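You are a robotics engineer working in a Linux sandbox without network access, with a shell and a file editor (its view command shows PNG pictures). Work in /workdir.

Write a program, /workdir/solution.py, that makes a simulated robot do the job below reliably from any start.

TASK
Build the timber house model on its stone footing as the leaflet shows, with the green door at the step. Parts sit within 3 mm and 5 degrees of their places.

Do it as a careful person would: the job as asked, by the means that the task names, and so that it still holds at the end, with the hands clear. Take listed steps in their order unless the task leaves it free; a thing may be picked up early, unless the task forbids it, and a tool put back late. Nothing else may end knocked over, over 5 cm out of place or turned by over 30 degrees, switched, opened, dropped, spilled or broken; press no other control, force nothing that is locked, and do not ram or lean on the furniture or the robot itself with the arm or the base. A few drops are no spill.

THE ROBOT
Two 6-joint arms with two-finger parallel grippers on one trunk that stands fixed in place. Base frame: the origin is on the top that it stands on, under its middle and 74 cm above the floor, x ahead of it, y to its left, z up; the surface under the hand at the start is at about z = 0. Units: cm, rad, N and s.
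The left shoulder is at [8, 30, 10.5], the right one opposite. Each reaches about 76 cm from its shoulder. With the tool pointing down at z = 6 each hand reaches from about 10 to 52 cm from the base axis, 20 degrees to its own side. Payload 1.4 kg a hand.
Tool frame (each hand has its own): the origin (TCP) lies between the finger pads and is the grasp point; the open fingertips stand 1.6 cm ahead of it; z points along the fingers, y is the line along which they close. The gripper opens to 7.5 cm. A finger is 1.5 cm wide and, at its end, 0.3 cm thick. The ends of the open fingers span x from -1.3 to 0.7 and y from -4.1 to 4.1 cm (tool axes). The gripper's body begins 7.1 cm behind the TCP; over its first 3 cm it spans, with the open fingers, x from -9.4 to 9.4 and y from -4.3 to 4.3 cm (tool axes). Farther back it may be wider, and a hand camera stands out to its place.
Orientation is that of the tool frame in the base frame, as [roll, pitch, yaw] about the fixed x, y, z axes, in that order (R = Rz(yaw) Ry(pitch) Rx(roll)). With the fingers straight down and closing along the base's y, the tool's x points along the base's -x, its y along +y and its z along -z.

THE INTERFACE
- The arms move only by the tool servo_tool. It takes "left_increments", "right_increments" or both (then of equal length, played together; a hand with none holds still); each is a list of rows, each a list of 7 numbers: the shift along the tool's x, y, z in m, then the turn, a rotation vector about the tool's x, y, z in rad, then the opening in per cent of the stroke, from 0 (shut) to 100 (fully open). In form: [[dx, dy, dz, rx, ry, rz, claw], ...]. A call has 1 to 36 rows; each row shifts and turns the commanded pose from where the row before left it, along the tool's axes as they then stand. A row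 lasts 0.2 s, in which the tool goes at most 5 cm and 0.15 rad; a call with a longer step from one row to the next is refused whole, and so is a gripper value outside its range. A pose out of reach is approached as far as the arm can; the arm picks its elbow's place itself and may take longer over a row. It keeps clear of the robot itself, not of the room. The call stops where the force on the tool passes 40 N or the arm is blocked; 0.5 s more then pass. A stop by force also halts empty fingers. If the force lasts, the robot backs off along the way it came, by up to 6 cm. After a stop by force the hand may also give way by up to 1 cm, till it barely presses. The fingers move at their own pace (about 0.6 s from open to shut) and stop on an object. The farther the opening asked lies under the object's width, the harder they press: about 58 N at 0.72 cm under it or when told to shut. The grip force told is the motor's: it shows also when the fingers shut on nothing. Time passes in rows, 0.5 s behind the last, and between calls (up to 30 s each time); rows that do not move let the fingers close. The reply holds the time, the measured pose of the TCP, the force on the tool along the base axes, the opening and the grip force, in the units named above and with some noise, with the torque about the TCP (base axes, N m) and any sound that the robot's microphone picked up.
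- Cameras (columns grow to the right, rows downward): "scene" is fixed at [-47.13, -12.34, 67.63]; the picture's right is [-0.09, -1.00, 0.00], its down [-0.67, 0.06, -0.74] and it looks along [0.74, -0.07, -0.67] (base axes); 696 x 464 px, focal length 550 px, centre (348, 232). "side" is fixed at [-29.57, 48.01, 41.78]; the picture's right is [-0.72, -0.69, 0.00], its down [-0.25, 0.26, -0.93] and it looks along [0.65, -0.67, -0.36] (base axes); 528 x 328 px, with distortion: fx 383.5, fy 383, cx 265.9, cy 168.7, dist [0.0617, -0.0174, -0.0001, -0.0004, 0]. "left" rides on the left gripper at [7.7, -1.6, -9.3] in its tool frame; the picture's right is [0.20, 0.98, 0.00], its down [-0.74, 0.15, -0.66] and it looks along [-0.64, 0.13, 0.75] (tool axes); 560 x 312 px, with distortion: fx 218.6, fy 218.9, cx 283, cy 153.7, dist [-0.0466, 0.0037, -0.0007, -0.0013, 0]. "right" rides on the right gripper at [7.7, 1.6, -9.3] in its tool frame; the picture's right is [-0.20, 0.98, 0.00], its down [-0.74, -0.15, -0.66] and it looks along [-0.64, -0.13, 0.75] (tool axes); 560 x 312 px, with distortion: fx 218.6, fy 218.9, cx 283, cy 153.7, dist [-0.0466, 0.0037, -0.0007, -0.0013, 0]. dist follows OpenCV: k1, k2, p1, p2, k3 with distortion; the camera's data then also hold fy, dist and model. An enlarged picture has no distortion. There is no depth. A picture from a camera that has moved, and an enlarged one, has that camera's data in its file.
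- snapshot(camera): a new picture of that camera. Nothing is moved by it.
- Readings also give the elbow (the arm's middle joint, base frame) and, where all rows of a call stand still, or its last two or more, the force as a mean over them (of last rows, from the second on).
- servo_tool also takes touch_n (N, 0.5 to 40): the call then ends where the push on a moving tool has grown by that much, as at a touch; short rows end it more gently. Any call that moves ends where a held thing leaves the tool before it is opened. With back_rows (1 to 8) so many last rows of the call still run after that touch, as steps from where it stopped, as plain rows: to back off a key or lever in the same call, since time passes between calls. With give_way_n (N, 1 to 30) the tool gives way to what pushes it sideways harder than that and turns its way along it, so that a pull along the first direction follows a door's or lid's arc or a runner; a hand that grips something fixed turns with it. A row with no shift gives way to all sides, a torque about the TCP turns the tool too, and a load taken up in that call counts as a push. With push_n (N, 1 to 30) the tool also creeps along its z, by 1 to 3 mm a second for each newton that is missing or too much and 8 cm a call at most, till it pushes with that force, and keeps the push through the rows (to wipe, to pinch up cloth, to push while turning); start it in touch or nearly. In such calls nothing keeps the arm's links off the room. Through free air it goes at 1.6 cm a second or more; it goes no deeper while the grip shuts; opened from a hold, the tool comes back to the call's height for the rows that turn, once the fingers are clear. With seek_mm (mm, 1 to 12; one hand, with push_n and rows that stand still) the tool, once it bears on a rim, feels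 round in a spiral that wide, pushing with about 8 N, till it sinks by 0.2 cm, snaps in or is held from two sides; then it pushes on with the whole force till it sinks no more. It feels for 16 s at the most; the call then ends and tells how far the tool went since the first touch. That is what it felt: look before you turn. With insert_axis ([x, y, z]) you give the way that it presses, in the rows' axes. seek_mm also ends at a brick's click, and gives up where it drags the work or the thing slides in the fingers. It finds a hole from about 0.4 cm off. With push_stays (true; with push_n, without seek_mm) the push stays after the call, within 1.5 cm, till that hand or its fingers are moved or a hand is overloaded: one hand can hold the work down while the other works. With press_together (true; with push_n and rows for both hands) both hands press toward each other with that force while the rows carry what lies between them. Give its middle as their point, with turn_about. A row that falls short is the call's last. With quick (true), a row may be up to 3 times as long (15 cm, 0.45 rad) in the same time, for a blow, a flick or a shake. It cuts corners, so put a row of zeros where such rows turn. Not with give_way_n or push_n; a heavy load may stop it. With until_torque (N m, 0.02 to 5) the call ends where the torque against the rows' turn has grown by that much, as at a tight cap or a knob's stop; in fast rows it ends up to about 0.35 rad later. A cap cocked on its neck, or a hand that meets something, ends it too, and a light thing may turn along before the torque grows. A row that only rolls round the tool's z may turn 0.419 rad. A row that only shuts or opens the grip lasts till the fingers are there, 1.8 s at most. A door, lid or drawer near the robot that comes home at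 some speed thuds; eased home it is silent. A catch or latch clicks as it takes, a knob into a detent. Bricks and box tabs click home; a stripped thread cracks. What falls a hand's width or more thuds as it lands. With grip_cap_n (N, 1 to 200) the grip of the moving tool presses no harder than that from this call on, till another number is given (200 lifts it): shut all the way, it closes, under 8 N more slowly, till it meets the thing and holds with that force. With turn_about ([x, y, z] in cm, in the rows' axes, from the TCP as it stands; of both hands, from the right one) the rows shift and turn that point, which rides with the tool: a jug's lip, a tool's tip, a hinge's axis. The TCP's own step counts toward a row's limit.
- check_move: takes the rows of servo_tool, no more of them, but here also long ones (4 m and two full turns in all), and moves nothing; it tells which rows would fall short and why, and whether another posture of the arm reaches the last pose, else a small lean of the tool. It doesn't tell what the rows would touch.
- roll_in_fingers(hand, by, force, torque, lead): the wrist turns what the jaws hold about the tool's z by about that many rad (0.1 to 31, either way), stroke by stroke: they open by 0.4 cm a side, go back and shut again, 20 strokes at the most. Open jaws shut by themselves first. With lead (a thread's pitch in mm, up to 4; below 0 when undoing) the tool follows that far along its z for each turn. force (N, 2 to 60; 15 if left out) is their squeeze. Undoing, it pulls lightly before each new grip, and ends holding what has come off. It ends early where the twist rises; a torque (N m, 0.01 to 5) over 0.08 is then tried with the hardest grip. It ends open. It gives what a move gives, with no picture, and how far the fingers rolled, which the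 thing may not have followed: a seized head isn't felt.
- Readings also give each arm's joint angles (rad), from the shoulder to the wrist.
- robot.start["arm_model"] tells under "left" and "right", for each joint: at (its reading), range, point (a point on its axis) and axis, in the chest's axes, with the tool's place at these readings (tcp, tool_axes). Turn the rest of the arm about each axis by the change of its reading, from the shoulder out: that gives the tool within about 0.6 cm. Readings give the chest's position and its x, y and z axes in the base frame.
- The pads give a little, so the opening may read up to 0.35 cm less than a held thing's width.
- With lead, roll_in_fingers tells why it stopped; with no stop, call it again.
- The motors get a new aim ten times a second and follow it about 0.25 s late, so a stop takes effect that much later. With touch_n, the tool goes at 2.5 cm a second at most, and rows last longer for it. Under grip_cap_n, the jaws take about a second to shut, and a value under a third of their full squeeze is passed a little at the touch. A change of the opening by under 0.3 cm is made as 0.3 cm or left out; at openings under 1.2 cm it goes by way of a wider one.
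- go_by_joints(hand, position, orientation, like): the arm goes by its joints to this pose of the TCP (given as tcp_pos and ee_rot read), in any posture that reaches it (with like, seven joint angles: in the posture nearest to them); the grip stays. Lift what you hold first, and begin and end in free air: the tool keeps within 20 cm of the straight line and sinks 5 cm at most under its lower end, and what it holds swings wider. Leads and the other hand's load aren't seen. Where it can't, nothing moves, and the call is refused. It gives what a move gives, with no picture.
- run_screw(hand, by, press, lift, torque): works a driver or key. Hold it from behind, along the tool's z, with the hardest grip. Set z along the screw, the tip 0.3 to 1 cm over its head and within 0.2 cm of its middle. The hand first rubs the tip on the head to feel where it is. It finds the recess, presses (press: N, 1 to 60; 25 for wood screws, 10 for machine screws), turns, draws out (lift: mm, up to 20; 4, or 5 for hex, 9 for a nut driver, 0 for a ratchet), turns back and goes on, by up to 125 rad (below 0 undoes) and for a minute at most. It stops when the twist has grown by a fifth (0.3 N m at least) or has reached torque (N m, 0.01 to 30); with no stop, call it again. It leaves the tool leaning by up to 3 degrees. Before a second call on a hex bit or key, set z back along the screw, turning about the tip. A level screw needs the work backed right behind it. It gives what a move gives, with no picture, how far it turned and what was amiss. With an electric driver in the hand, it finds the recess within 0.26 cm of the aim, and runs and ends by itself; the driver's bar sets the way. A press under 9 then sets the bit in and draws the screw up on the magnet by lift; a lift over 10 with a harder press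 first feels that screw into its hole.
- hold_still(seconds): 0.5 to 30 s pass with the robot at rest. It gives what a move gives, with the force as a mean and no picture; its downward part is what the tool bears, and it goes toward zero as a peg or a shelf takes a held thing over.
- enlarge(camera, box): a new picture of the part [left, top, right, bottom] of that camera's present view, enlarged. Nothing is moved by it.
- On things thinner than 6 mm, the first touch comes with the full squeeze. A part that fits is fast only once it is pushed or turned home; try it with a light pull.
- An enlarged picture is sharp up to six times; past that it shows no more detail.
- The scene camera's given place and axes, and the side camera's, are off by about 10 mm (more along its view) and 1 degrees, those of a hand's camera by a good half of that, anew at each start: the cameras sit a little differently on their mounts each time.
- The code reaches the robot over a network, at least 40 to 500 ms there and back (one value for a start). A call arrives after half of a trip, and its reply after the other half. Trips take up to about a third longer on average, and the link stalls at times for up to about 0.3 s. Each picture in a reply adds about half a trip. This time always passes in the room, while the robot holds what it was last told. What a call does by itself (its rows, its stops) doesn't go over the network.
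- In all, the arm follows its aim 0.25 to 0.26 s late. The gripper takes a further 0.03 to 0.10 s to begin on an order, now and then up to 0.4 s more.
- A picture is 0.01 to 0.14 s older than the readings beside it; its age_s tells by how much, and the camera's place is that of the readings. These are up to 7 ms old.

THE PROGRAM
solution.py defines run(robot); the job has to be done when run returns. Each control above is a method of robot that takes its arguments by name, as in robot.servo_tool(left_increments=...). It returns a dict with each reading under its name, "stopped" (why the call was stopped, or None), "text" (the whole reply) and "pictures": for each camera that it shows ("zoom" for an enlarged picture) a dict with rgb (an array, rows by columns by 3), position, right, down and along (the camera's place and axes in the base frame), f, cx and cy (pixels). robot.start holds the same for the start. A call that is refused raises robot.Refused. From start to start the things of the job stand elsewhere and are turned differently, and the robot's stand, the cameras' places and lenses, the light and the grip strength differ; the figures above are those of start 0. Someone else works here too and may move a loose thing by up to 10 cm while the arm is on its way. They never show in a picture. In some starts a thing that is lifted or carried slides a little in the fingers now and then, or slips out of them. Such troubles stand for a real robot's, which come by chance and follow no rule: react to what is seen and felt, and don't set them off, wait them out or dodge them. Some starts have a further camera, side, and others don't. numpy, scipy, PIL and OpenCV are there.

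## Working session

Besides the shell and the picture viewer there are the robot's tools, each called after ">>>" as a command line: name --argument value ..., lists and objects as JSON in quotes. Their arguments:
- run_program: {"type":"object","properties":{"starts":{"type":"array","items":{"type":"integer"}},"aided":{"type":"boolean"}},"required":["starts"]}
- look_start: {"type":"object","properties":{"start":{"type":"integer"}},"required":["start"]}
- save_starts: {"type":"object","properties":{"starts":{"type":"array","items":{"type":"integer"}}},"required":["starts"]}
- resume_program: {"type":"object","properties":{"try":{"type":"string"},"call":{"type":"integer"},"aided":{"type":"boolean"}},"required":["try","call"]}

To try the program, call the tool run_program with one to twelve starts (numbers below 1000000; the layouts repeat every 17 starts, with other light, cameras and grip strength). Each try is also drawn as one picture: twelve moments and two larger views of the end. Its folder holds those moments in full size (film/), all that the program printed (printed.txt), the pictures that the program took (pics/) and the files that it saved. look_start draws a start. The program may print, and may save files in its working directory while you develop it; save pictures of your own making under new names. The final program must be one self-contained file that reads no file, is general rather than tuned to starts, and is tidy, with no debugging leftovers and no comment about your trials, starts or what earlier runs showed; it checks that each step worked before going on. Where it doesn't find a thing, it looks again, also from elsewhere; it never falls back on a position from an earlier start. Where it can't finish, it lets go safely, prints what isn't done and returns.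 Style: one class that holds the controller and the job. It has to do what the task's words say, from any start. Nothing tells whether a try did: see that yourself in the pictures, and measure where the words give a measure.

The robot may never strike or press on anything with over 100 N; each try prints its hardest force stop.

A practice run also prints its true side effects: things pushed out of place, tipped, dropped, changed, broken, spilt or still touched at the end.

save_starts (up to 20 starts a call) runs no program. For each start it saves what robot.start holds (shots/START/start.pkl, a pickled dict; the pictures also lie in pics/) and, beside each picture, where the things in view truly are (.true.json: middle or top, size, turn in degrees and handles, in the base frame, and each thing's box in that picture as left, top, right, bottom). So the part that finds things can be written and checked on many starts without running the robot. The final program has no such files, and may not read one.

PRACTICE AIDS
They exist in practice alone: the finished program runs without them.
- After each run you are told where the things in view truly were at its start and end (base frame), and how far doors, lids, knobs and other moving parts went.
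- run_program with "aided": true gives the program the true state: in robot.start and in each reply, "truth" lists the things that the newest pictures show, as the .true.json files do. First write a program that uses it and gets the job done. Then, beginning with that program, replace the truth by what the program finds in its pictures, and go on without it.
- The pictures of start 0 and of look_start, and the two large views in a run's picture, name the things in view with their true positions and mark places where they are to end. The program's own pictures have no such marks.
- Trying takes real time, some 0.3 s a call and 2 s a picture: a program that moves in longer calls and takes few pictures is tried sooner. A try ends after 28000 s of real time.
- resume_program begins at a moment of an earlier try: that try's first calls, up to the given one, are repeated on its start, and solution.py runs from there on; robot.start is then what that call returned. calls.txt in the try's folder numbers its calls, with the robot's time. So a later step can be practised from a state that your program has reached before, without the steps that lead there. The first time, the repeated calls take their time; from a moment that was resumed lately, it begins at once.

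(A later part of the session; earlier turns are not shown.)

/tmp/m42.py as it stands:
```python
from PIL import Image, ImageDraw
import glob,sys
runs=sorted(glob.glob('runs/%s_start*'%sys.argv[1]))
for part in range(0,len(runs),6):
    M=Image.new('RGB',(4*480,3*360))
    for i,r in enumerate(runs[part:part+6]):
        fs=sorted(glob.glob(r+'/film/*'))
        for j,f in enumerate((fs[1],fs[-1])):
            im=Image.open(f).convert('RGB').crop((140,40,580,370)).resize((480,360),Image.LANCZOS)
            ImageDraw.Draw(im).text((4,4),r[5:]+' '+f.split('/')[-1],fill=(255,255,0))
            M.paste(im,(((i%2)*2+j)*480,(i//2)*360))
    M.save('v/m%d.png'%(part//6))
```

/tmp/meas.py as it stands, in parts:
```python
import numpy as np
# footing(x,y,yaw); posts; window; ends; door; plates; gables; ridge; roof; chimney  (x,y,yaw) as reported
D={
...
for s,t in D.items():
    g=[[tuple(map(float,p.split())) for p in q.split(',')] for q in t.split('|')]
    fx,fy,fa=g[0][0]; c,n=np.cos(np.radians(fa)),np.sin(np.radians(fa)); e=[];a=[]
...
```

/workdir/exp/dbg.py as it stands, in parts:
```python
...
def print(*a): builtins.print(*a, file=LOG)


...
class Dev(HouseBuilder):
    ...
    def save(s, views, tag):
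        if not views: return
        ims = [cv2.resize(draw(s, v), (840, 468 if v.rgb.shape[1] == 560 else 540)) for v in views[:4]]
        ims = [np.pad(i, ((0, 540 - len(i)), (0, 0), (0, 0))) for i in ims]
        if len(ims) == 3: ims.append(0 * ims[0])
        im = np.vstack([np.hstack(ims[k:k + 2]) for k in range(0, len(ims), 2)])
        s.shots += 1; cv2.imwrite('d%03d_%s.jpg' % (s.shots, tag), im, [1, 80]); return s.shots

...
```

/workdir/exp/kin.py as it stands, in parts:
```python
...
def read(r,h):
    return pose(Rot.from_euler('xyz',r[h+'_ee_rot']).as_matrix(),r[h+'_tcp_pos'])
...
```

View /workdir/v/r0.png

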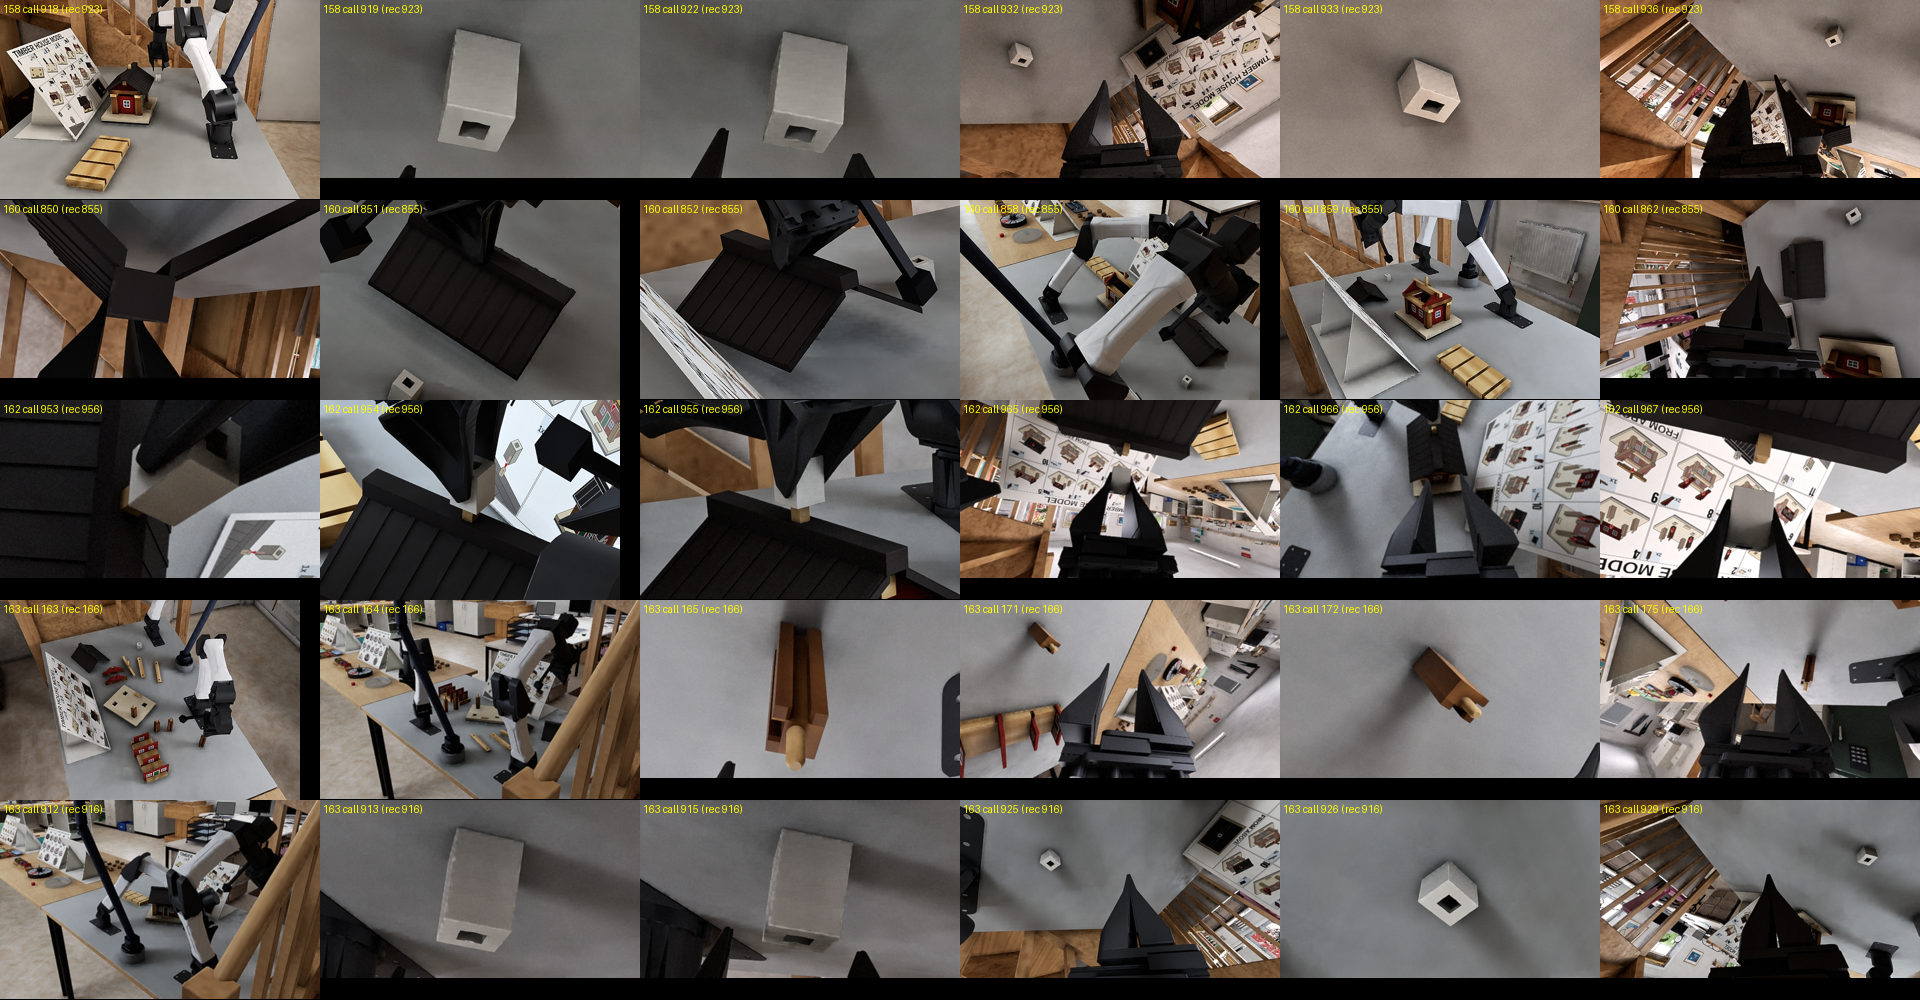

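View /workdir/v/r1.png

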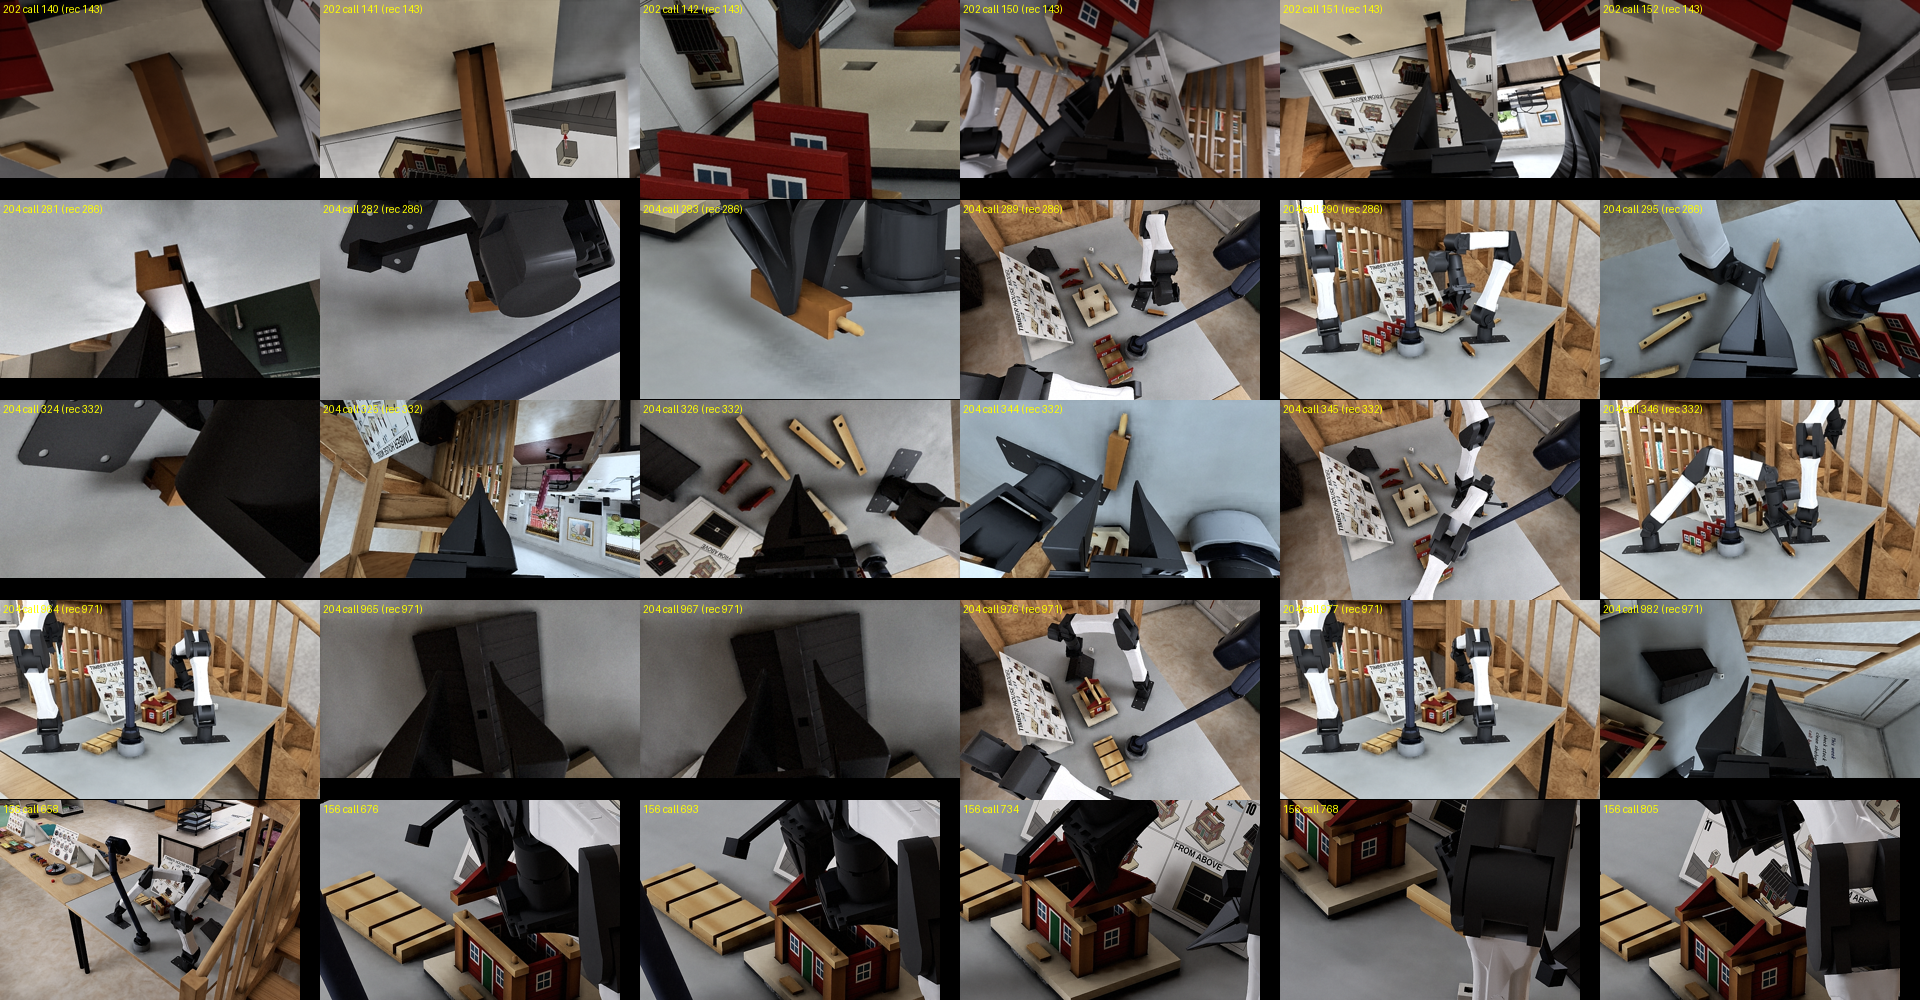

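>>> run_program --starts '[164,165,166,169,171,172,176,178,180,218,219,221]'

```text
start 164: the program ran to its end; ended at 1771 s after 1231 calls; force stops 0; side effects: none; picture: runs/043_start164/film.png
truly, at the start (base frame, cm): stone footing middle [39.2, 13.1, 1.3], turned -100.0 degrees; corner post middle [19.1, 17.6, 4.9], turned -65.0 degrees; corner post middle [21.0, 26.0, 4.9], turned -19.0 degrees; corner post middle [25.7, 30.3, 4.9], turned -64.0 degrees; corner post middle [12.8, 35.6, 4.9], turned 0.0 degrees; window wall middle [38.3, 38.4, 3.9], turned -8.0 degrees; end wall middle [37.5, 32.9, 3.9], turned -8.0 degrees; end wall middle [39.1, 43.8, 3.9], turned -8.0 degrees; door wall middle [39.9, 49.3, 3.9], turned -8.0 degrees; wall plate middle [17.6, -8.0, 0.5], turned -97.0 degrees; wall plate middle [24.7, -13.7, 0.5], turned -90.0 degrees; gable middle [38.9, -1.2, 2.3], turned -91.0 degrees; gable middle [37.5, -6.3, 2.3], turned -105.0 degrees; ridge beam middle [28.8, -12.7, 2.6], turned -89.0 degrees; roof middle [48.5, -24.0, 3.2], turned -80.0 degrees; chimney middle [36.2, -27.2, 1.5], turned -60.0 degrees
truly, at the end (base frame, cm): stone footing middle [39.2, 13.1, 1.3], turned -100.0 degrees; corner post middle [42.0, 6.5, 5.7], turned 78.0 degrees; corner post middle [44.2, 18.3, 5.7], turned 169.0 degrees; corner post middle [36.3, 19.8, 5.7], turned -99.0 degrees; corner post middle [34.2, 8.0, 5.7], turned -10.0 degrees; window wall middle [43.2, 12.5, 5.3], turned -100.0 degrees; end wall middle [40.2, 19.1, 5.3], turned -10.0 degrees; end wall middle [38.1, 7.3, 5.3], turned -10.0 degrees; door wall middle [35.3, 13.9, 5.3], turned -100.0 degrees; wall plate middle [35.2, 13.8, 9.1],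 turned 79.0 degrees; wall plate middle [43.1, 12.4, 9.1], turned -100.0 degrees; gable middle [40.3, 19.1, 11.9], turned -101.0 degrees; gable middle [38.1, 7.2, 11.9], turned -101.0 degrees; ridge beam middle [39.2, 13.2, 15.0], turned -100.0 degrees; roof middle [39.2, 13.2, 13.0], turned -101.0 degrees; chimney middle [39.1, 13.2, 17.7], turned 80.0 degrees
The house is built.

start 165: the program ran to its end; ended at 1410 s after 1016 calls; force stops 0; side effects: none; picture: runs/043_start165/film.png
truly, at the start (base frame, cm): stone footing middle [40.8, 14.6, 1.3], turned -95.0 degrees; corner post middle [27.6, 23.8, 4.9], turned -66.0 degrees; corner post middle [28.0, 32.3, 4.9], turned 0.0 degrees; corner post middle [17.9, 43.6, 4.9], turned -122.0 degrees; corner post middle [14.6, 50.6, 4.9], turned 13.0 degrees; window wall middle [41.4, 39.4, 3.9], turned 32.0 degrees; end wall middle [44.3, 34.7, 3.9], turned 32.0 degrees; end wall middle [38.5, 44.0, 3.9], turned 32.0 degrees; door wall middle [35.6, 48.7, 3.9], turned 32.0 degrees; wall plate middle [11.3, -2.9, 0.5], turned -87.0 degrees; wall plate middle [21.4, -0.7, 0.5], turned -56.0 degrees; gable middle [43.7, -0.8, 2.3], turned -82.0 degrees; gable middle [42.3, -8.0, 2.3], turned -97.0 degrees; ridge beam middle [31.8, -8.1, 2.6], turned -87.0 degrees; roof middle [48.7, -21.4, 3.2], turned -97.0 degrees; chimney middle [16.6, -14.6, 1.5], turned -101.0 degrees
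truly, at the end (base frame, cm): stone footing middle [40.8, 14.6, 1.3], turned -95.0 degrees; corner post middle [36.3, 9.0, 5.7], turned -5.0 degrees; corner post middle [44.2, 8.3, 5.7], turned 85.0 degrees; corner post middle [37.4, 20.9, 5.7], turned -95.0 degrees; corner post middle [45.3, 20.2, 5.7], turned 175.0 degrees; window wall middle [44.8, 14.3, 5.3], turned -95.0 degrees; end wall middle [41.4, 20.6, 5.3], turned -5.0 degrees; end wall middle [40.3, 8.7, 5.3], turned -5.0 degrees; door wall middle [36.8, 15.0, 5.3], turned -95.0 degrees; wall plate middle [36.9, 15.0, 9.1], turned 85.0 degrees; wall plate middle [44.8, 14.3, 9.1], turned -95.0 degrees; gable middle [41.3, 20.6, 11.9], turned -95.0 degrees; gable middle [40.3, 8.7, 11.9], turned -95.0 degrees; ridge beam middle [40.8, 14.6, 15.0], turned -95.0 degrees; roof middle [40.8, 14.7, 13.0], turned -95.0 degrees; chimney middle [40.8, 14.7, 17.7], turned -5.0 degrees
The house is built.

start 166: the program ran to its end; ended at 1504 s after 905 calls; force stops 0; side effects: none; picture: runs/043_start166/film.png
truly, at the start (base frame, cm): stone footing middle [37.9, 17.7, 1.3], turned -98.0 degrees; corner post middle [23.1, 25.1, 4.9], turned -96.0 degrees; corner post middle [20.8, 31.6, 4.9], turned -15.0 degrees; corner post middle [27.4, 46.5, 4.9], turned -97.0 degrees; corner post middle [20.8, 38.2, 4.9], turned -10.0 degrees; window wall middle [39.1, 42.2, 3.9], turned -2.0 degrees; end wall middle [38.9, 36.7, 3.9], turned -2.0 degrees; end wall middle [39.3, 47.7, 3.9], turned -2.0 degrees; door wall middle [39.5, 53.2, 3.9], turned -2.0 degrees; wall plate middle [18.3, -13.1, 0.5], turned -89.0 degrees; wall plate middle [26.3, -6.4, 0.5], turned -82.0 degrees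; gable middle [40.9, -0.2, 2.3], turned -84.0 degrees; gable middle [39.0, -6.0, 2.3], turned -105.0 degrees; ridge beam middle [30.7, -4.7, 2.6], turned -90.0 degrees; roof middle [45.7, -20.5, 3.2], turned -87.0 degrees; chimney middle [32.7, -25.9, 1.5], turned -124.0 degrees
truly, at the end (base frame, cm): stone footing middle [37.9, 17.7, 1.3], turned -98.0 degrees; corner post middle [41.1, 11.2, 5.7], turned 83.0 degrees; corner post middle [34.8, 24.2, 5.7], turned -98.0 degrees; corner post middle [42.8, 23.1, 5.7], turned 173.0 degrees; corner post middle [33.1, 12.3, 5.7], turned -8.0 degrees; window wall middle [41.9, 17.1, 5.3], turned -98.0 degrees; end wall middle [38.8, 23.6, 5.3], turned -8.0 degrees; end wall middle [37.0, 11.7, 5.3], turned -8.0 degrees; door wall middle [34.0, 18.2, 5.3], turned -98.0 degrees; wall plate middle [34.0, 18.3, 9.1], turned -98.0 degrees; wall plate middle [41.9, 17.1, 9.1], turned -98.0 degrees; gable middle [38.8, 23.7, 11.9], turned -98.0 degrees; gable middle [37.1, 11.7, 11.9], turned -98.0 degrees; ridge beam middle [38.0, 17.7, 15.0], turned -98.0 degrees; roof middle [38.0, 17.8, 13.0], turned -98.0 degrees; chimney middle [38.0, 17.6, 17.7], turned -98.0 degrees
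The house is built.

start 169: the program ran to its end; ended at 1563 s after 941 calls; force stops 0; side effects: none; picture: runs/043_start169/film.png
truly, at the start (base frame, cm): stone footing middle [36.0, 14.1, 1.3], turned -83.0 degrees; corner post middle [29.5, 30.2, 4.9], turned -60.0 degrees; corner post middle [24.2, 30.7, 4.9], turned 15.0 degrees; corner post middle [19.2, 40.4, 4.9], turned -62.0 degrees; corner post middle [18.5, 53.1, 4.9], turned 9.0 degrees; window wall middle [41.1, 39.9, 3.9], turned 9.0 degrees; end wall middle [42.0, 34.4, 3.9], turned 9.0 degrees; end wall middle [40.3, 45.3, 3.9], turned 9.0 degrees; door wall middle [39.5, 50.7, 3.9], turned 9.0 degrees; wall plate middle [15.0, -7.0, 0.5], turned -72.0 degrees; wall plate middle [23.8, -7.1, 0.5], turned -88.0 degrees; gable middle [41.0, -1.9, 2.3], turned -91.0 degrees; gable middle [38.0, -8.0, 2.3], turned -79.0 degrees; ridge beam middle [28.9, -6.3, 2.6], turned -88.0 degrees; roof middle [43.2, -22.6, 3.2], turned -76.0 degrees; chimney middle [23.9, -18.5, 1.5], turned -113.0 degrees
truly, at the end (base frame, cm): stone footing middle [36.0, 14.1, 1.3], turned -83.0 degrees; corner post middle [39.3, 20.6, 5.7], turned -174.0 degrees; corner post middle [31.4, 19.7, 5.7], turned -83.0 degrees; corner post middle [40.7, 8.6, 5.7], turned 97.0 degrees; corner post middle [32.7, 7.7, 5.7], turned 6.0 degrees; window wall middle [40.0, 14.6, 5.3], turned -83.0 degrees; end wall middle [35.3, 20.2, 5.3], turned 6.0 degrees; end wall middle [36.8, 8.2, 5.3], turned 6.0 degrees; door wall middle [32.0, 13.7, 5.3], turned -84.0 degrees; wall plate middle [32.0, 13.7, 9.1], turned -84.0 degrees; wall plate middle [40.1, 14.6, 9.1], turned -83.0 degrees; gable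 middle [35.4, 20.1, 11.9], turned -83.0 degrees; gable middle [36.8, 8.2, 11.9], turned -84.0 degrees; ridge beam middle [36.1, 14.1, 15.0], turned -83.0 degrees; roof middle [36.1, 14.0, 13.0], turned -83.0 degrees; chimney middle [36.0, 14.1, 17.7], turned 6.0 degrees
The house is built.

start 171: the program ran to its end; ended at 1245 s after 943 calls; force stops 0; side effects: none; picture: runs/043_start171/film.png
truly, at the start (base frame, cm): stone footing middle [39.0, 16.9, 1.3], turned -84.0 degrees; corner post middle [19.9, 22.0, 4.9], turned -87.0 degrees; corner post middle [16.4, 36.2, 4.9], turned -14.0 degrees; corner post middle [23.6, 40.5, 4.9], turned -120.0 degrees; corner post middle [28.9, 56.3, 4.9], turned 4.0 degrees; window wall middle [35.9, 37.7, 3.9], turned -25.0 degrees; end wall middle [33.6, 32.7, 3.9], turned -25.0 degrees; end wall middle [38.2, 42.7, 3.9], turned -25.0 degrees; door wall middle [40.6, 47.7, 3.9], turned -25.0 degrees; wall plate middle [13.9, 3.0, 0.5], turned -104.0 degrees; wall plate middle [21.9, -12.1, 0.5], turned -90.0 degrees; gable middle [37.8, 0.1, 2.3], turned -90.0 degrees; gable middle [37.3, -6.6, 2.3], turned -115.0 degrees; ridge beam middle [29.5, -8.0, 2.6], turned -90.0 degrees; roof middle [44.4, -20.6, 3.2], turned -88.0 degrees; chimney middle [26.6, -24.2, 1.5], turned -78.0 degrees
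truly, at the end (base frame, cm): stone footing middle [39.0, 16.9, 1.3], turned -84.0 degrees; corner post middle [35.7, 10.5, 5.7], turned 7.0 degrees; corner post middle [34.5, 22.5, 5.7], turned -84.0 degrees; corner post middle [43.7, 11.3, 5.7], turned 96.0 degrees; corner post middle [42.4, 23.3, 5.7], turned -174.0 degrees; window wall middle [43.1, 17.4, 5.3], turned -84.0 degrees; end wall middle [39.7, 11.0, 5.3], turned 6.0 degrees; end wall middle [38.5, 22.9, 5.3], turned 6.0 degrees; door wall middle [35.1, 16.5, 5.3], turned -85.0 degrees; wall plate middle [43.1, 17.3, 9.1], turned 96.0 degrees; wall plate middle [35.1, 16.4, 9.1], turned -85.0 degrees; gable middle [38.5, 22.9, 11.9], turned -84.0 degrees; gable middle [39.6, 10.9, 11.9], turned -84.0 degrees; ridge beam middle [39.1, 16.8, 15.0], turned -85.0 degrees; roof middle [39.1, 16.8, 13.0], turned -85.0 degrees; chimney middle [39.1, 16.8, 17.7], turned 6.0 degrees
The house is built.

start 172: the program ran to its end; ended at 1660 s after 1006 calls; force stops 0; side effects: none; picture: runs/043_start172/film.png
truly, at the start (base frame, cm): stone footing middle [33.0, 16.0, 1.3], turned -82.0 degrees; corner post middle [22.2, 29.7, 4.9], turned -108.0 degrees; corner post middle [16.7, 28.9, 4.9], turned 38.0 degrees; corner post middle [17.4, 39.3, 4.9], turned -73.0 degrees; corner post middle [20.2, 48.8, 4.9], turned -23.0 degrees; window wall middle [39.9, 42.8, 3.9], turned 6.0 degrees; end wall middle [40.6, 37.3, 3.9], turned 6.0 degrees; end wall middle [39.3, 48.3, 3.9], turned 6.0 degrees; door wall middle [38.7, 53.7, 3.9], turned 6.0 degrees; wall plate middle [12.5, 5.4, 0.5], turned -95.0 degrees; wall plate middle [19.2, -2.4, 0.5], turned -88.0 degrees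; gable middle [40.8, -0.4, 2.3], turned -87.0 degrees; gable middle [41.4, -6.6, 2.3], turned -89.0 degrees; ridge beam middle [31.5, -12.8, 2.6], turned -77.0 degrees; roof middle [49.6, -20.4, 3.2], turned -123.0 degrees; chimney middle [35.1, -26.0, 1.5], turned -111.0 degrees
truly, at the end (base frame, cm): stone footing middle [33.0, 16.0, 1.3], turned -82.0 degrees; corner post middle [37.8, 10.6, 5.7], turned 97.0 degrees; corner post middle [28.2, 21.4, 5.7], turned -82.0 degrees; corner post middle [36.2, 22.5, 5.7], turned -173.0 degrees; corner post middle [29.8, 9.5, 5.7], turned 8.0 degrees; window wall middle [37.0, 16.6, 5.3], turned -82.0 degrees; end wall middle [32.2, 22.0, 5.3], turned 8.0 degrees; end wall middle [33.8, 10.1, 5.3], turned 8.0 degrees; door wall middle [29.1, 15.5, 5.3], turned -82.0 degrees; wall plate middle [37.0, 16.5, 9.1], turned 98.0 degrees; wall plate middle [29.1, 15.4, 9.1], turned -82.0 degrees; gable middle [32.2, 21.9, 11.9], turned -82.0 degrees; gable middle [33.8, 10.0, 11.9], turned -82.0 degrees; roof middle [33.0, 15.9, 13.0], turned -82.0 degrees; chimney middle [33.0, 15.9, 17.7], turned -83.0 degrees; wall holder middle [39.6, 45.5, 1.1], turned -83.0 degrees
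The house is built.

start 176: the program ran to its end; ended at 1322 s after 981 calls; force stops 0; side effects: none; picture: runs/043_start176/film.png
truly, at the start (base frame, cm): stone footing middle [38.3, 15.4, 1.3], turned -111.0 degrees; corner post middle [17.1, 23.7, 4.9], turned -99.0 degrees; corner post middle [24.3, 38.1, 4.9], turned 26.0 degrees; corner post middle [31.1, 43.1, 4.9], turned -125.0 degrees; corner post middle [31.8, 55.0, 4.9], turned 25.0 degrees; window wall middle [42.7, 37.1, 3.9], turned 14.0 degrees; end wall middle [44.0, 31.7, 3.9], turned 14.0 degrees; end wall middle [41.4, 42.4, 3.9], turned 14.0 degrees; door wall middle [40.1, 47.8, 3.9], turned 14.0 degrees; wall plate middle [15.4, -9.9, 0.5], turned -68.0 degrees; wall plate middle [25.1, -10.1, 0.5], turned -95.0 degrees; gable middle [38.6, -0.4, 2.3], turned -94.0 degrees; gable middle [39.4, -7.4, 2.3], turned -83.0 degrees; ridge beam middle [28.9, -8.5, 2.6], turned -90.0 degrees; roof middle [42.6, -22.2, 3.2], turned -112.0 degrees; chimney middle [29.1, -26.9, 1.5], turned -125.0 degrees
truly, at the end (base frame, cm): stone footing middle [38.3, 15.4, 1.3], turned -111.0 degrees; corner post middle [36.8, 22.4, 5.7], turned -111.0 degrees; corner post middle [39.8, 8.3, 5.7], turned 68.0 degrees; corner post middle [44.2, 19.5, 5.7], turned 159.0 degrees; corner post middle [32.4, 11.3, 5.7], turned -20.0 degrees; window wall middle [42.1, 14.0, 5.3], turned -111.0 degrees; end wall middle [36.1, 9.9, 5.3], turned -22.0 degrees; end wall middle [40.5, 20.9, 5.3], turned -21.0 degrees; door wall middle [34.6, 16.9, 5.3], turned -112.0 degrees; wall plate middle [42.0, 14.0, 9.1], turned 69.0 degrees; wall plate middle [34.6, 16.9, 9.1], turned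 -111.0 degrees; gable middle [36.1, 9.9, 11.9], turned -111.0 degrees; gable middle [40.5, 21.0, 11.9], turned -111.0 degrees; ridge beam middle [38.3, 15.4, 15.0], turned -112.0 degrees; roof middle [38.3, 15.4, 13.0], turned -112.0 degrees; chimney middle [38.3, 15.4, 17.7], turned -111.0 degrees
The house is built.

start 178: the program ran to its end; ended at 1211 s after 942 calls; force stops 0; side effects: none; picture: runs/043_start178/film.png
truly, at the start (base frame, cm): stone footing middle [37.2, 15.1, 1.3], turned -85.0 degrees; corner post middle [34.5, 34.0, 4.9], turned -72.0 degrees; corner post middle [20.2, 27.1, 4.9], turned 6.0 degrees; corner post middle [20.3, 35.4, 4.9], turned -111.0 degrees; corner post middle [14.6, 39.4, 4.9], turned 16.0 degrees; window wall middle [44.0, 38.6, 3.9], turned 4.0 degrees; end wall middle [44.4, 33.2, 3.9], turned 4.0 degrees; end wall middle [43.6, 44.1, 3.9], turned 4.0 degrees; door wall middle [43.2, 49.6, 3.9], turned 4.0 degrees; wall plate middle [19.1, -0.8, 0.5], turned -81.0 degrees; wall plate middle [24.5, -6.6, 0.5], turned -95.0 degrees; gable middle [40.1, 0.6, 2.3], turned -96.0 degrees; gable middle [38.8, -8.1, 2.3], turned -56.0 degrees; ridge beam middle [29.6, -8.6, 2.6], turned -100.0 degrees; roof middle [41.6, -22.6, 3.2], turned -88.0 degrees; chimney middle [22.4, -22.0, 1.5], turned -110.0 degrees
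truly, at the end (base frame, cm): stone footing middle [37.2, 15.1, 1.3], turned -85.0 degrees; corner post middle [33.7, 8.8, 5.7], turned 5.0 degrees; corner post middle [41.7, 9.5, 5.7], turned 95.0 degrees; corner post middle [40.7, 21.5, 5.7], turned -175.0 degrees; corner post middle [32.8, 20.8, 5.7], turned -85.0 degrees; window wall middle [41.2, 15.6, 5.3], turned -85.0 degrees; end wall middle [36.8, 21.2, 5.3], turned 4.0 degrees; end wall middle [37.7, 9.2, 5.3], turned 5.0 degrees; door wall middle [33.2, 14.8, 5.3], turned -86.0 degrees; wall plate middle [41.2, 15.4, 9.1], turned 95.0 degrees; wall plate middle [33.2, 14.8, 9.1], turned -86.0 degrees; gable middle [36.7, 21.1, 11.9], turned -85.0 degrees; gable middle [37.7, 9.2, 11.9], turned -85.0 degrees; ridge beam middle [37.2, 15.1, 15.0], turned -85.0 degrees; roof middle [37.2, 15.2, 13.0], turned -85.0 degrees; chimney middle [37.3, 15.1, 17.7], turned 5.0 degrees
The house is built.

start 180: the program ran to its end; ended at 1162 s after 929 calls; force stops 0; side effects: none; picture: runs/043_start180/film.png
truly, at the start (base frame, cm): stone footing middle [36.2, 15.8, 1.3], turned -56.0 degrees; corner post middle [29.0, 33.2, 4.9], turned -80.0 degrees; corner post middle [23.0, 34.8, 4.9], turned -15.0 degrees; corner post middle [28.6, 41.6, 4.9], turned -60.0 degrees; corner post middle [13.0, 47.0, 4.9], turned -27.0 degrees; window wall middle [37.3, 42.2, 3.9], turned 2.0 degrees; end wall middle [37.5, 36.7, 3.9], turned 2.0 degrees; end wall middle [37.2, 47.7, 3.9], turned 2.0 degrees; door wall middle [37.0, 53.2, 3.9], turned 2.0 degrees; wall plate middle [15.0, -0.6, 0.5], turned -104.0 degrees; wall plate middle [22.4, -6.7, 0.5], turned -101.0 degrees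; gable middle [37.9, -2.3, 2.3], turned -90.0 degrees; gable middle [37.7, -8.6, 2.3], turned -90.0 degrees; ridge beam middle [28.7, -9.2, 2.6], turned -85.0 degrees; roof middle [46.9, -23.2, 3.2], turned -66.0 degrees; chimney middle [18.0, -22.6, 1.5], turned -118.0 degrees
truly, at the end (base frame, cm): stone footing middle [36.2, 15.8, 1.3], turned -56.0 degrees; corner post middle [36.2, 8.6, 5.7], turned 34.0 degrees; corner post middle [29.6, 18.6, 5.7], turned -56.0 degrees; corner post middle [36.2, 23.0, 5.7], turned -147.0 degrees; corner post middle [42.8, 13.0, 5.7], turned 123.0 degrees; window wall middle [39.5, 17.9, 5.3], turned -57.0 degrees; end wall middle [32.9, 20.8, 5.3], turned 33.0 degrees; end wall middle [39.5, 10.8, 5.3], turned 33.0 degrees; door wall middle [32.8, 13.6, 5.3], turned -57.0 degrees; wall plate middle [32.9, 13.6, 9.1], turned -57.0 degrees; wall plate middle [39.6, 18.0, 9.1], turned -57.0 degrees; gable middle [32.9, 20.8, 11.9], turned -57.0 degrees; gable middle [39.5, 10.8, 11.9], turned -57.0 degrees; ridge beam middle [36.2, 15.8, 15.0], turned -57.0 degrees; roof middle [36.2, 15.8, 13.0], turned -57.0 degrees; chimney middle [36.2, 15.7, 17.7], turned -57.0 degrees
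The house is built.

start 218: the program ran to its end; ended at 1459 s after 951 calls; force stops 0; side effects: none; picture: runs/043_start218/film.png
truly, at the start (base frame, cm): stone footing middle [30.2, -13.0, 1.3], turned -36.0 degrees; corner post middle [12.1, -19.0, 4.9], turned -56.0 degrees; corner post middle [2.4, -9.2, 4.9], turned 13.0 degrees; corner post middle [1.1, -17.6, 4.9], turned -6.0 degrees; corner post middle [-2.0, -12.1, 4.9], turned 65.0 degrees; window wall middle [11.9, 4.6, 3.9], turned 38.0 degrees; end wall middle [15.4, 0.3, 3.9], turned 38.0 degrees; end wall middle [8.5, 8.9, 3.9], turned 38.0 degrees; door wall middle [5.1, 13.2, 3.9], turned 38.0 degrees; wall plate middle [26.5, -46.3, 0.5], turned -10.0 degrees; wall plate middle [29.3, -34.2, 0.5], turned -34.0 degrees; gable middle [42.9, -22.4, 2.3], turned -58.0 degrees; gable middle [48.7, -28.7, 2.3], turned -48.0 degrees; ridge beam middle [42.9, -36.8, 2.6], turned -45.0 degrees; roof middle [66.8, -29.8, 3.2], turned -49.0 degrees; chimney middle [56.5, -46.3, 1.5], turned -81.0 degrees
truly, at the end (base frame, cm): stone footing middle [30.2, -13.0, 1.3], turned -36.0 degrees; corner post middle [27.8, -6.3, 5.7], turned -126.0 degrees; corner post middle [23.0, -12.8, 5.7], turned -36.0 degrees; corner post middle [37.5, -13.3, 5.7], turned 144.0 degrees; corner post middle [32.7, -19.8, 5.7], turned 54.0 degrees; window wall middle [32.7, -9.8, 5.3], turned 144.0 degrees; end wall middle [35.1, -16.6, 5.3], turned 54.0 degrees; end wall middle [25.5, -9.5, 5.3], turned 54.0 degrees; door wall middle [27.9, -16.3, 5.3], turned -36.0 degrees; wall plate middle [27.9, -16.3, 9.1], turned 144.0 degrees; gable middle [35.1, -16.6, 11.9], turned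 -36.0 degrees; gable middle [25.4, -9.5, 11.9], turned -36.0 degrees; ridge beam middle [30.3, -13.0, 15.0], turned 144.0 degrees; roof middle [30.3, -13.0, 13.0], turned -36.0 degrees; chimney middle [30.2, -13.1, 17.7], turned -36.0 degrees; house leaflet middle [48.7, 0.1, 13.3], turned -47.0 degrees
The house is built.

start 219: the program ran to its end; ended at 1643 s after 972 calls; force stops 0; side effects: none; picture: runs/043_start219/film.png
truly, at the start (base frame, cm): stone footing middle [40.3, -2.6, 1.3], turned -90.0 degrees; corner post middle [21.6, 13.8, 4.9], turned -104.0 degrees; corner post middle [22.9, 18.8, 4.9], turned 31.0 degrees; corner post middle [13.1, 18.6, 4.9], turned -112.0 degrees; corner post middle [18.9, 32.2, 4.9], turned 7.0 degrees; window wall middle [40.9, 20.2, 3.9], turned -13.0 degrees; end wall middle [39.7, 14.9, 3.9], turned -13.0 degrees; end wall middle [42.2, 25.6, 3.9], turned -13.0 degrees; door wall middle [43.5, 30.9, 3.9], turned -13.0 degrees; wall plate middle [20.0, -18.7, 0.5], turned -97.0 degrees; wall plate middle [24.7, -28.0, 0.5], turned -90.0 degrees; gable middle [39.3, -21.8, 2.3], turned -81.0 degrees; gable middle [39.1, -28.2, 2.3], turned -94.0 degrees; ridge beam middle [30.0, -26.1, 2.6], turned -88.0 degrees; roof middle [45.1, -41.4, 3.2], turned -78.0 degrees; chimney middle [30.9, -38.2, 1.5], turned -111.0 degrees
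truly, at the end (base frame, cm): stone footing middle [40.3, -2.6, 1.3], turned -90.0 degrees; corner post middle [36.3, -8.6, 5.7], turned 1.0 degrees; corner post middle [44.3, -8.6, 5.7], turned 90.0 degrees; corner post middle [36.2, 3.4, 5.7], turned -89.0 degrees; corner post middle [44.2, 3.4, 5.7], turned -180.0 degrees; window wall middle [44.3, -2.5, 5.3], turned -89.0 degrees; end wall middle [40.3, -8.5, 5.3], turned 0.0 degrees; end wall middle [40.2, 3.5, 5.3], turned 0.0 degrees; door wall middle [36.3, -2.6, 5.3], turned -90.0 degrees; wall plate middle [44.3, -2.6, 9.1], turned 90.0 degrees; wall plate middle [36.2, -2.6, 9.1], turned -90.0 degrees; gable middle [40.2, 3.4, 11.9], turned -90.0 degrees; gable middle [40.3, -8.5, 11.9], turned -90.0 degrees; ridge beam middle [40.2, -2.6, 15.0], turned -90.0 degrees; roof middle [40.2, -2.5, 13.0], turned 90.0 degrees; chimney middle [40.2, -2.6, 17.7], turned -180.0 degrees
The house is built.

start 221: the program ran to its end; ended at 1460 s after 1087 calls; force stops 0; side effects: none; picture: runs/043_start221/film.png
truly, at the start (base frame, cm): stone footing middle [26.8, -14.1, 1.3], turned -40.0 degrees; corner post middle [10.8, -15.2, 4.9], turned -28.0 degrees; corner post middle [-7.4, -19.5, 1.0], turned -59.0 degrees; corner post middle [7.3, -8.6, 4.9], turned -19.0 degrees; corner post middle [-8.7, -7.5, 4.9], turned 81.0 degrees; window wall middle [10.4, 6.6, 3.9], turned 48.0 degrees; end wall middle [14.5, 3.0, 3.9], turned 48.0 degrees; end wall middle [6.3, 10.3, 3.9], turned 48.0 degrees; door wall middle [2.2, 13.9, 3.9], turned 48.0 degrees; wall plate middle [28.9, -37.5, 0.5], turned -29.0 degrees; wall plate middle [21.3, -38.1, 0.5], turned -46.0 degrees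; gable middle [43.3, -21.4, 2.3], turned -50.0 degrees; gable middle [48.3, -27.3, 2.3], turned -39.0 degrees; ridge beam middle [40.3, -34.9, 2.6], turned -48.0 degrees; roof middle [67.1, -28.9, 3.2], turned -39.0 degrees; chimney middle [44.1, -47.4, 1.5], turned -79.0 degrees
truly, at the end (base frame, cm): stone footing middle [26.8, -14.1, 1.3], turned -40.0 degrees; corner post middle [24.8, -7.1, 5.7], turned -130.0 degrees; corner post middle [28.8, -21.0, 5.7], turned 50.0 degrees; corner post middle [34.0, -14.9, 5.7], turned 140.0 degrees; corner post middle [19.6, -13.3, 5.7], turned -41.0 degrees; window wall middle [29.5, -11.0, 5.3], turned 140.0 degrees; end wall middle [31.3, -17.9, 5.3], turned 50.0 degrees; end wall middle [22.2, -10.2, 5.3], turned 50.0 degrees; door wall middle [24.2, -17.2, 5.3], turned -40.0 degrees; wall plate middle [24.2, -17.2, 9.1], turned 140.0 degrees; wall plate middle [29.4, -11.0, 9.1], turned 140.0 degrees; gable middle [31.3, -17.9, 11.9], turned -40.0 degrees; gable middle [22.2, -10.2, 11.9], turned -40.0 degrees; ridge beam middle [26.7, -14.0, 15.0], turned -40.0 degrees; roof middle [26.7, -14.0, 13.0], turned -40.0 degrees; chimney middle [26.7, -14.1, 17.7], turned -40.0 degrees
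The house is built.
```

```bash
cd /workdir && cmp solution.py /tmp/final_v12.py && ./py /tmp/m42.py 043 && cat > /tmp/meas2.py <<'EOF'
src=open('/tmp/meas.py').read()
D2='''D={
164:"39.2 13.1 -100|42.0 6.5 78,44.2 18.3 169,36.3 19.8 -99,34.2 8.0 -10|43.2 12.5 -100|40.2 19.1 -10,38.1 7.3 -10|35.3 13.9 -100|35.2 13.8 79,43.1 12.4 -100|40.3 19.1 -101,38.1 7.2 -101|39.2 13.2 -100|39.2 13.2 -101|39.1 13.2 80",
165:"40.8 14.6 -95|36.3 9.0 -5,44.2 8.3 85,37.4 20.9 -95,45.3 20.2 175|44.8 14.3 -95|41.4 20.6 -5,40.3 8.7 -5|36.8 15.0 -95|36.9 15.0 85,44.8 14.3 -95|41.3 20.6 -95,40.3 8.7 -95|40.8 14.6 -95|40.8 14.7 -95|40.8 14.7 -5",
166:"37.9 17.7 -98|41.1 11.2 83,34.8 24.2 -98,42.8 23.1 173,33.1 12.3 -8|41.9 17.1 -98|38.8 23.6 -8,37.0 11.7 -8|34.0 18.2 -98|34.0 18.3 -98,41.9 17.1 -98|38.8 23.7 -98,37.1 11.7 -98|38.0 17.7 -98|38.0 17.8 -98|38.0 17.6 -98",
169:"36.0 14.1 -83|39.3 20.6 -174,31.4 19.7 -83,40.7 8.6 97,32.7 7.7 6|40.0 14.6 -83|35.3 20.2 6,36.8 8.2 6|32.0 13.7 -84|32.0 13.7 -84,40.1 14.6 -83|35.4 20.1 -83,36.8 8.2 -84|36.1 14.1 -83|36.1 14.0 -83|36.0 14.1 6",
171:"39.0 16.9 -84|35.7 10.5 7,34.5 22.5 -84,43.7 11.3 96,42.4 23.3 -174|43.1 17.4 -84|39.7 11.0 6,38.5 22.9 6|35.1 16.5 -85|43.1 17.3 96,35.1 16.4 -85|38.5 22.9 -84,39.6 10.9 -84|39.1 16.8 -85|39.1 16.8 -85|39.1 16.8 6",
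172:"33.0 16.0 -82|37.8 10.6 97,28.2 21.4 -82,36.2 22.5 -173,29.8 9.5 8|37.0 16.6 -82|32.2 22.0 8,33.8 10.1 8|29.1 15.5 -82|37.0 16.5 98,29.1 15.4 -82|32.2 21.9 -82,33.8 10.0 -82||33.0 15.9 -82|33.0 15.9 -83",
176:"38.3 15.4 -111|36.8 22.4 -111,39.8 8.3 68,44.2 19.5 159,32.4 11.3 -20|42.1 14.0 -111|36.1 9.9 -22,40.5 20.9 -21|34.6 16.9 -112|42.0 14.0 69,34.6 16.9 -111|36.1 9.9 -111,40.5 21.0 -111|38.3 15.4 -112|38.3 15.4 -112|38.3 15.4 -111",
178:"37.2 15.1 -85|33.7 8.8 5,41.7 9.5 95,40.7 21.5 -175,32.8 20.8 -85|41.2 15.6 -85|36.8 21.2 4,37.7 9.2 5|33.2 14.8 -86|41.2 15.4 95,33.2 14.8 -86|36.7 21.1 -85,37.7 9.2 -85|37.2 15.1 -85|37.2 15.2 -85|37.3 15.1 5",
180:"36.2 15.8 -56|36.2 8.6 34,29.6 18.6 -56,36.2 23.0 -147,42.8 13.0 123|39.5 17.9 -57|32.9 20.8 33,39.5 10.8 33|32.8 13.6 -57|32.9 13.6 -57,39.6 18.0 -57|32.9 20.8 -57,39.5 10.8 -57|36.2 15.8 -57|36.2 15.8 -57|36.2 15.7 -57",
218:"30.2 -13.0 -36|27.8 -6.3 -126,23.0 -12.8 -36,37.5 -13.3 144,32.7 -19.8 54|32.7 -9.8 144|35.1 -16.6 54,25.5 -9.5 54|27.9 -16.3 -36|27.9 -16.3 144|35.1 -16.6 -36,25.4 -9.5 -36|30.3 -13.0 144|30.3 -13.0 -36|30.2 -13.1 -36",
219:"40.3 -2.6 -90|36.3 -8.6 1,44.3 -8.6 90,36.2 3.4 -89,44.2 3.4 -180|44.3 -2.5 -89|40.3 -8.5 0,40.2 3.5 0|36.3 -2.6 -90|44.3 -2.6 90,36.2 -2.6 -90|40.2 3.4 -90,40.3 -8.5 -90|40.2 -2.6 -90|40.2 -2.5 90|40.2 -2.6 -180",
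221:"26.8 -14.1 -40|24.8 -7.1 -130,28.8 -21.0 50,34.0 -14.9 140,19.6 -13.3 -41|29.5 -11.0 140|31.3 -17.9 50,22.2 -10.2 50|24.2 -17.2 -40|24.2 -17.2 140,29.4 -11.0 140|31.3 -17.9 -40,22.2 -10.2 -40|26.7 -14.0 -40|26.7 -14.0 -40|26.7 -14.1 -40"}
'''
exec('import numpy as np\n'+D2+src[src.index('P=[['):].replace("for p in q.split(',')]","for p in q.split(',') if p]"))
EOF
./py /tmp/meas2.py; for d in runs/043_start*; do echo "$d: $(grep hold_still $d/calls.txt | awk '{printf "%s ", $1}')"; done
cat > /tmp/m45.py <<'EOF'
from PIL import Image, ImageDraw
import glob
ev=[]
for d in sorted(glob.glob('runs/043_start*')):
    fs=[f for _,f in sorted((int(f.split('/')[-1].split('_')[0]),f) for f in glob.glob(d+'/pics/*_zoom.png'))]
    L=[l.split() for l in open(d+'/calls.txt')]
    P=list(zip([int(l[0]) for l in L if l[3]=='enlarge'],fs))
    for l in L:
        if l[3]=='hold_still':
            c=int(l[0]); ev.append((d[-3:],c,[x for x in P if x[0]<c][-3:]+[x for x in P if x[0]>c][:3]))
print(len(ev))
for p in range(0,len(ev),6):
    M=Image.new('RGB',(1920,200*len(ev[p:p+6])))
    for y,(r,call,ps) in enumerate(ev[p:p+6]):
        for i,(c,f) in enumerate(ps):
            im=Image.open(f).convert('RGB'); im.thumbnail((320,200))
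            ImageDraw.Draw(im).text((3,3),f'{r} call {c} (rec {call})',fill=(255,255,0)); M.paste(im,(i*320,y*200))
    M.save(f'v/r{p//6}.png')
EOF
./py /tmp/m45.py
```

```text
164 15 worst mm 1.4 deg 2.0
165 15 worst mm 1.0 deg 0.0
166 15 worst mm 1.4 deg 1.0
169 15 worst mm 1.7 deg 1.0
171 15 worst mm 1.5 deg 1.0
172 14 worst mm 1.0 deg 1.0
176 15 worst mm 1.1 deg 1.0
178 15 worst mm 1.7 deg 1.0
180 15 worst mm 1.4 deg 1.0
218 14 worst mm 1.6 deg 0.0
219 15 worst mm 1.4 deg 1.0
221 15 worst mm 1.4 deg 1.0
runs/043_start164: 263 
runs/043_start165: 592 
runs/043_start166: 
runs/043_start169: 188 
runs/043_start171: 
runs/043_start172: 292 470 
runs/043_start176: 224 694 
runs/043_start178: 
runs/043_start180: 183 
runs/043_start218: 761 
runs/043_start219: 208 334 
runs/043_start221: 
11
```

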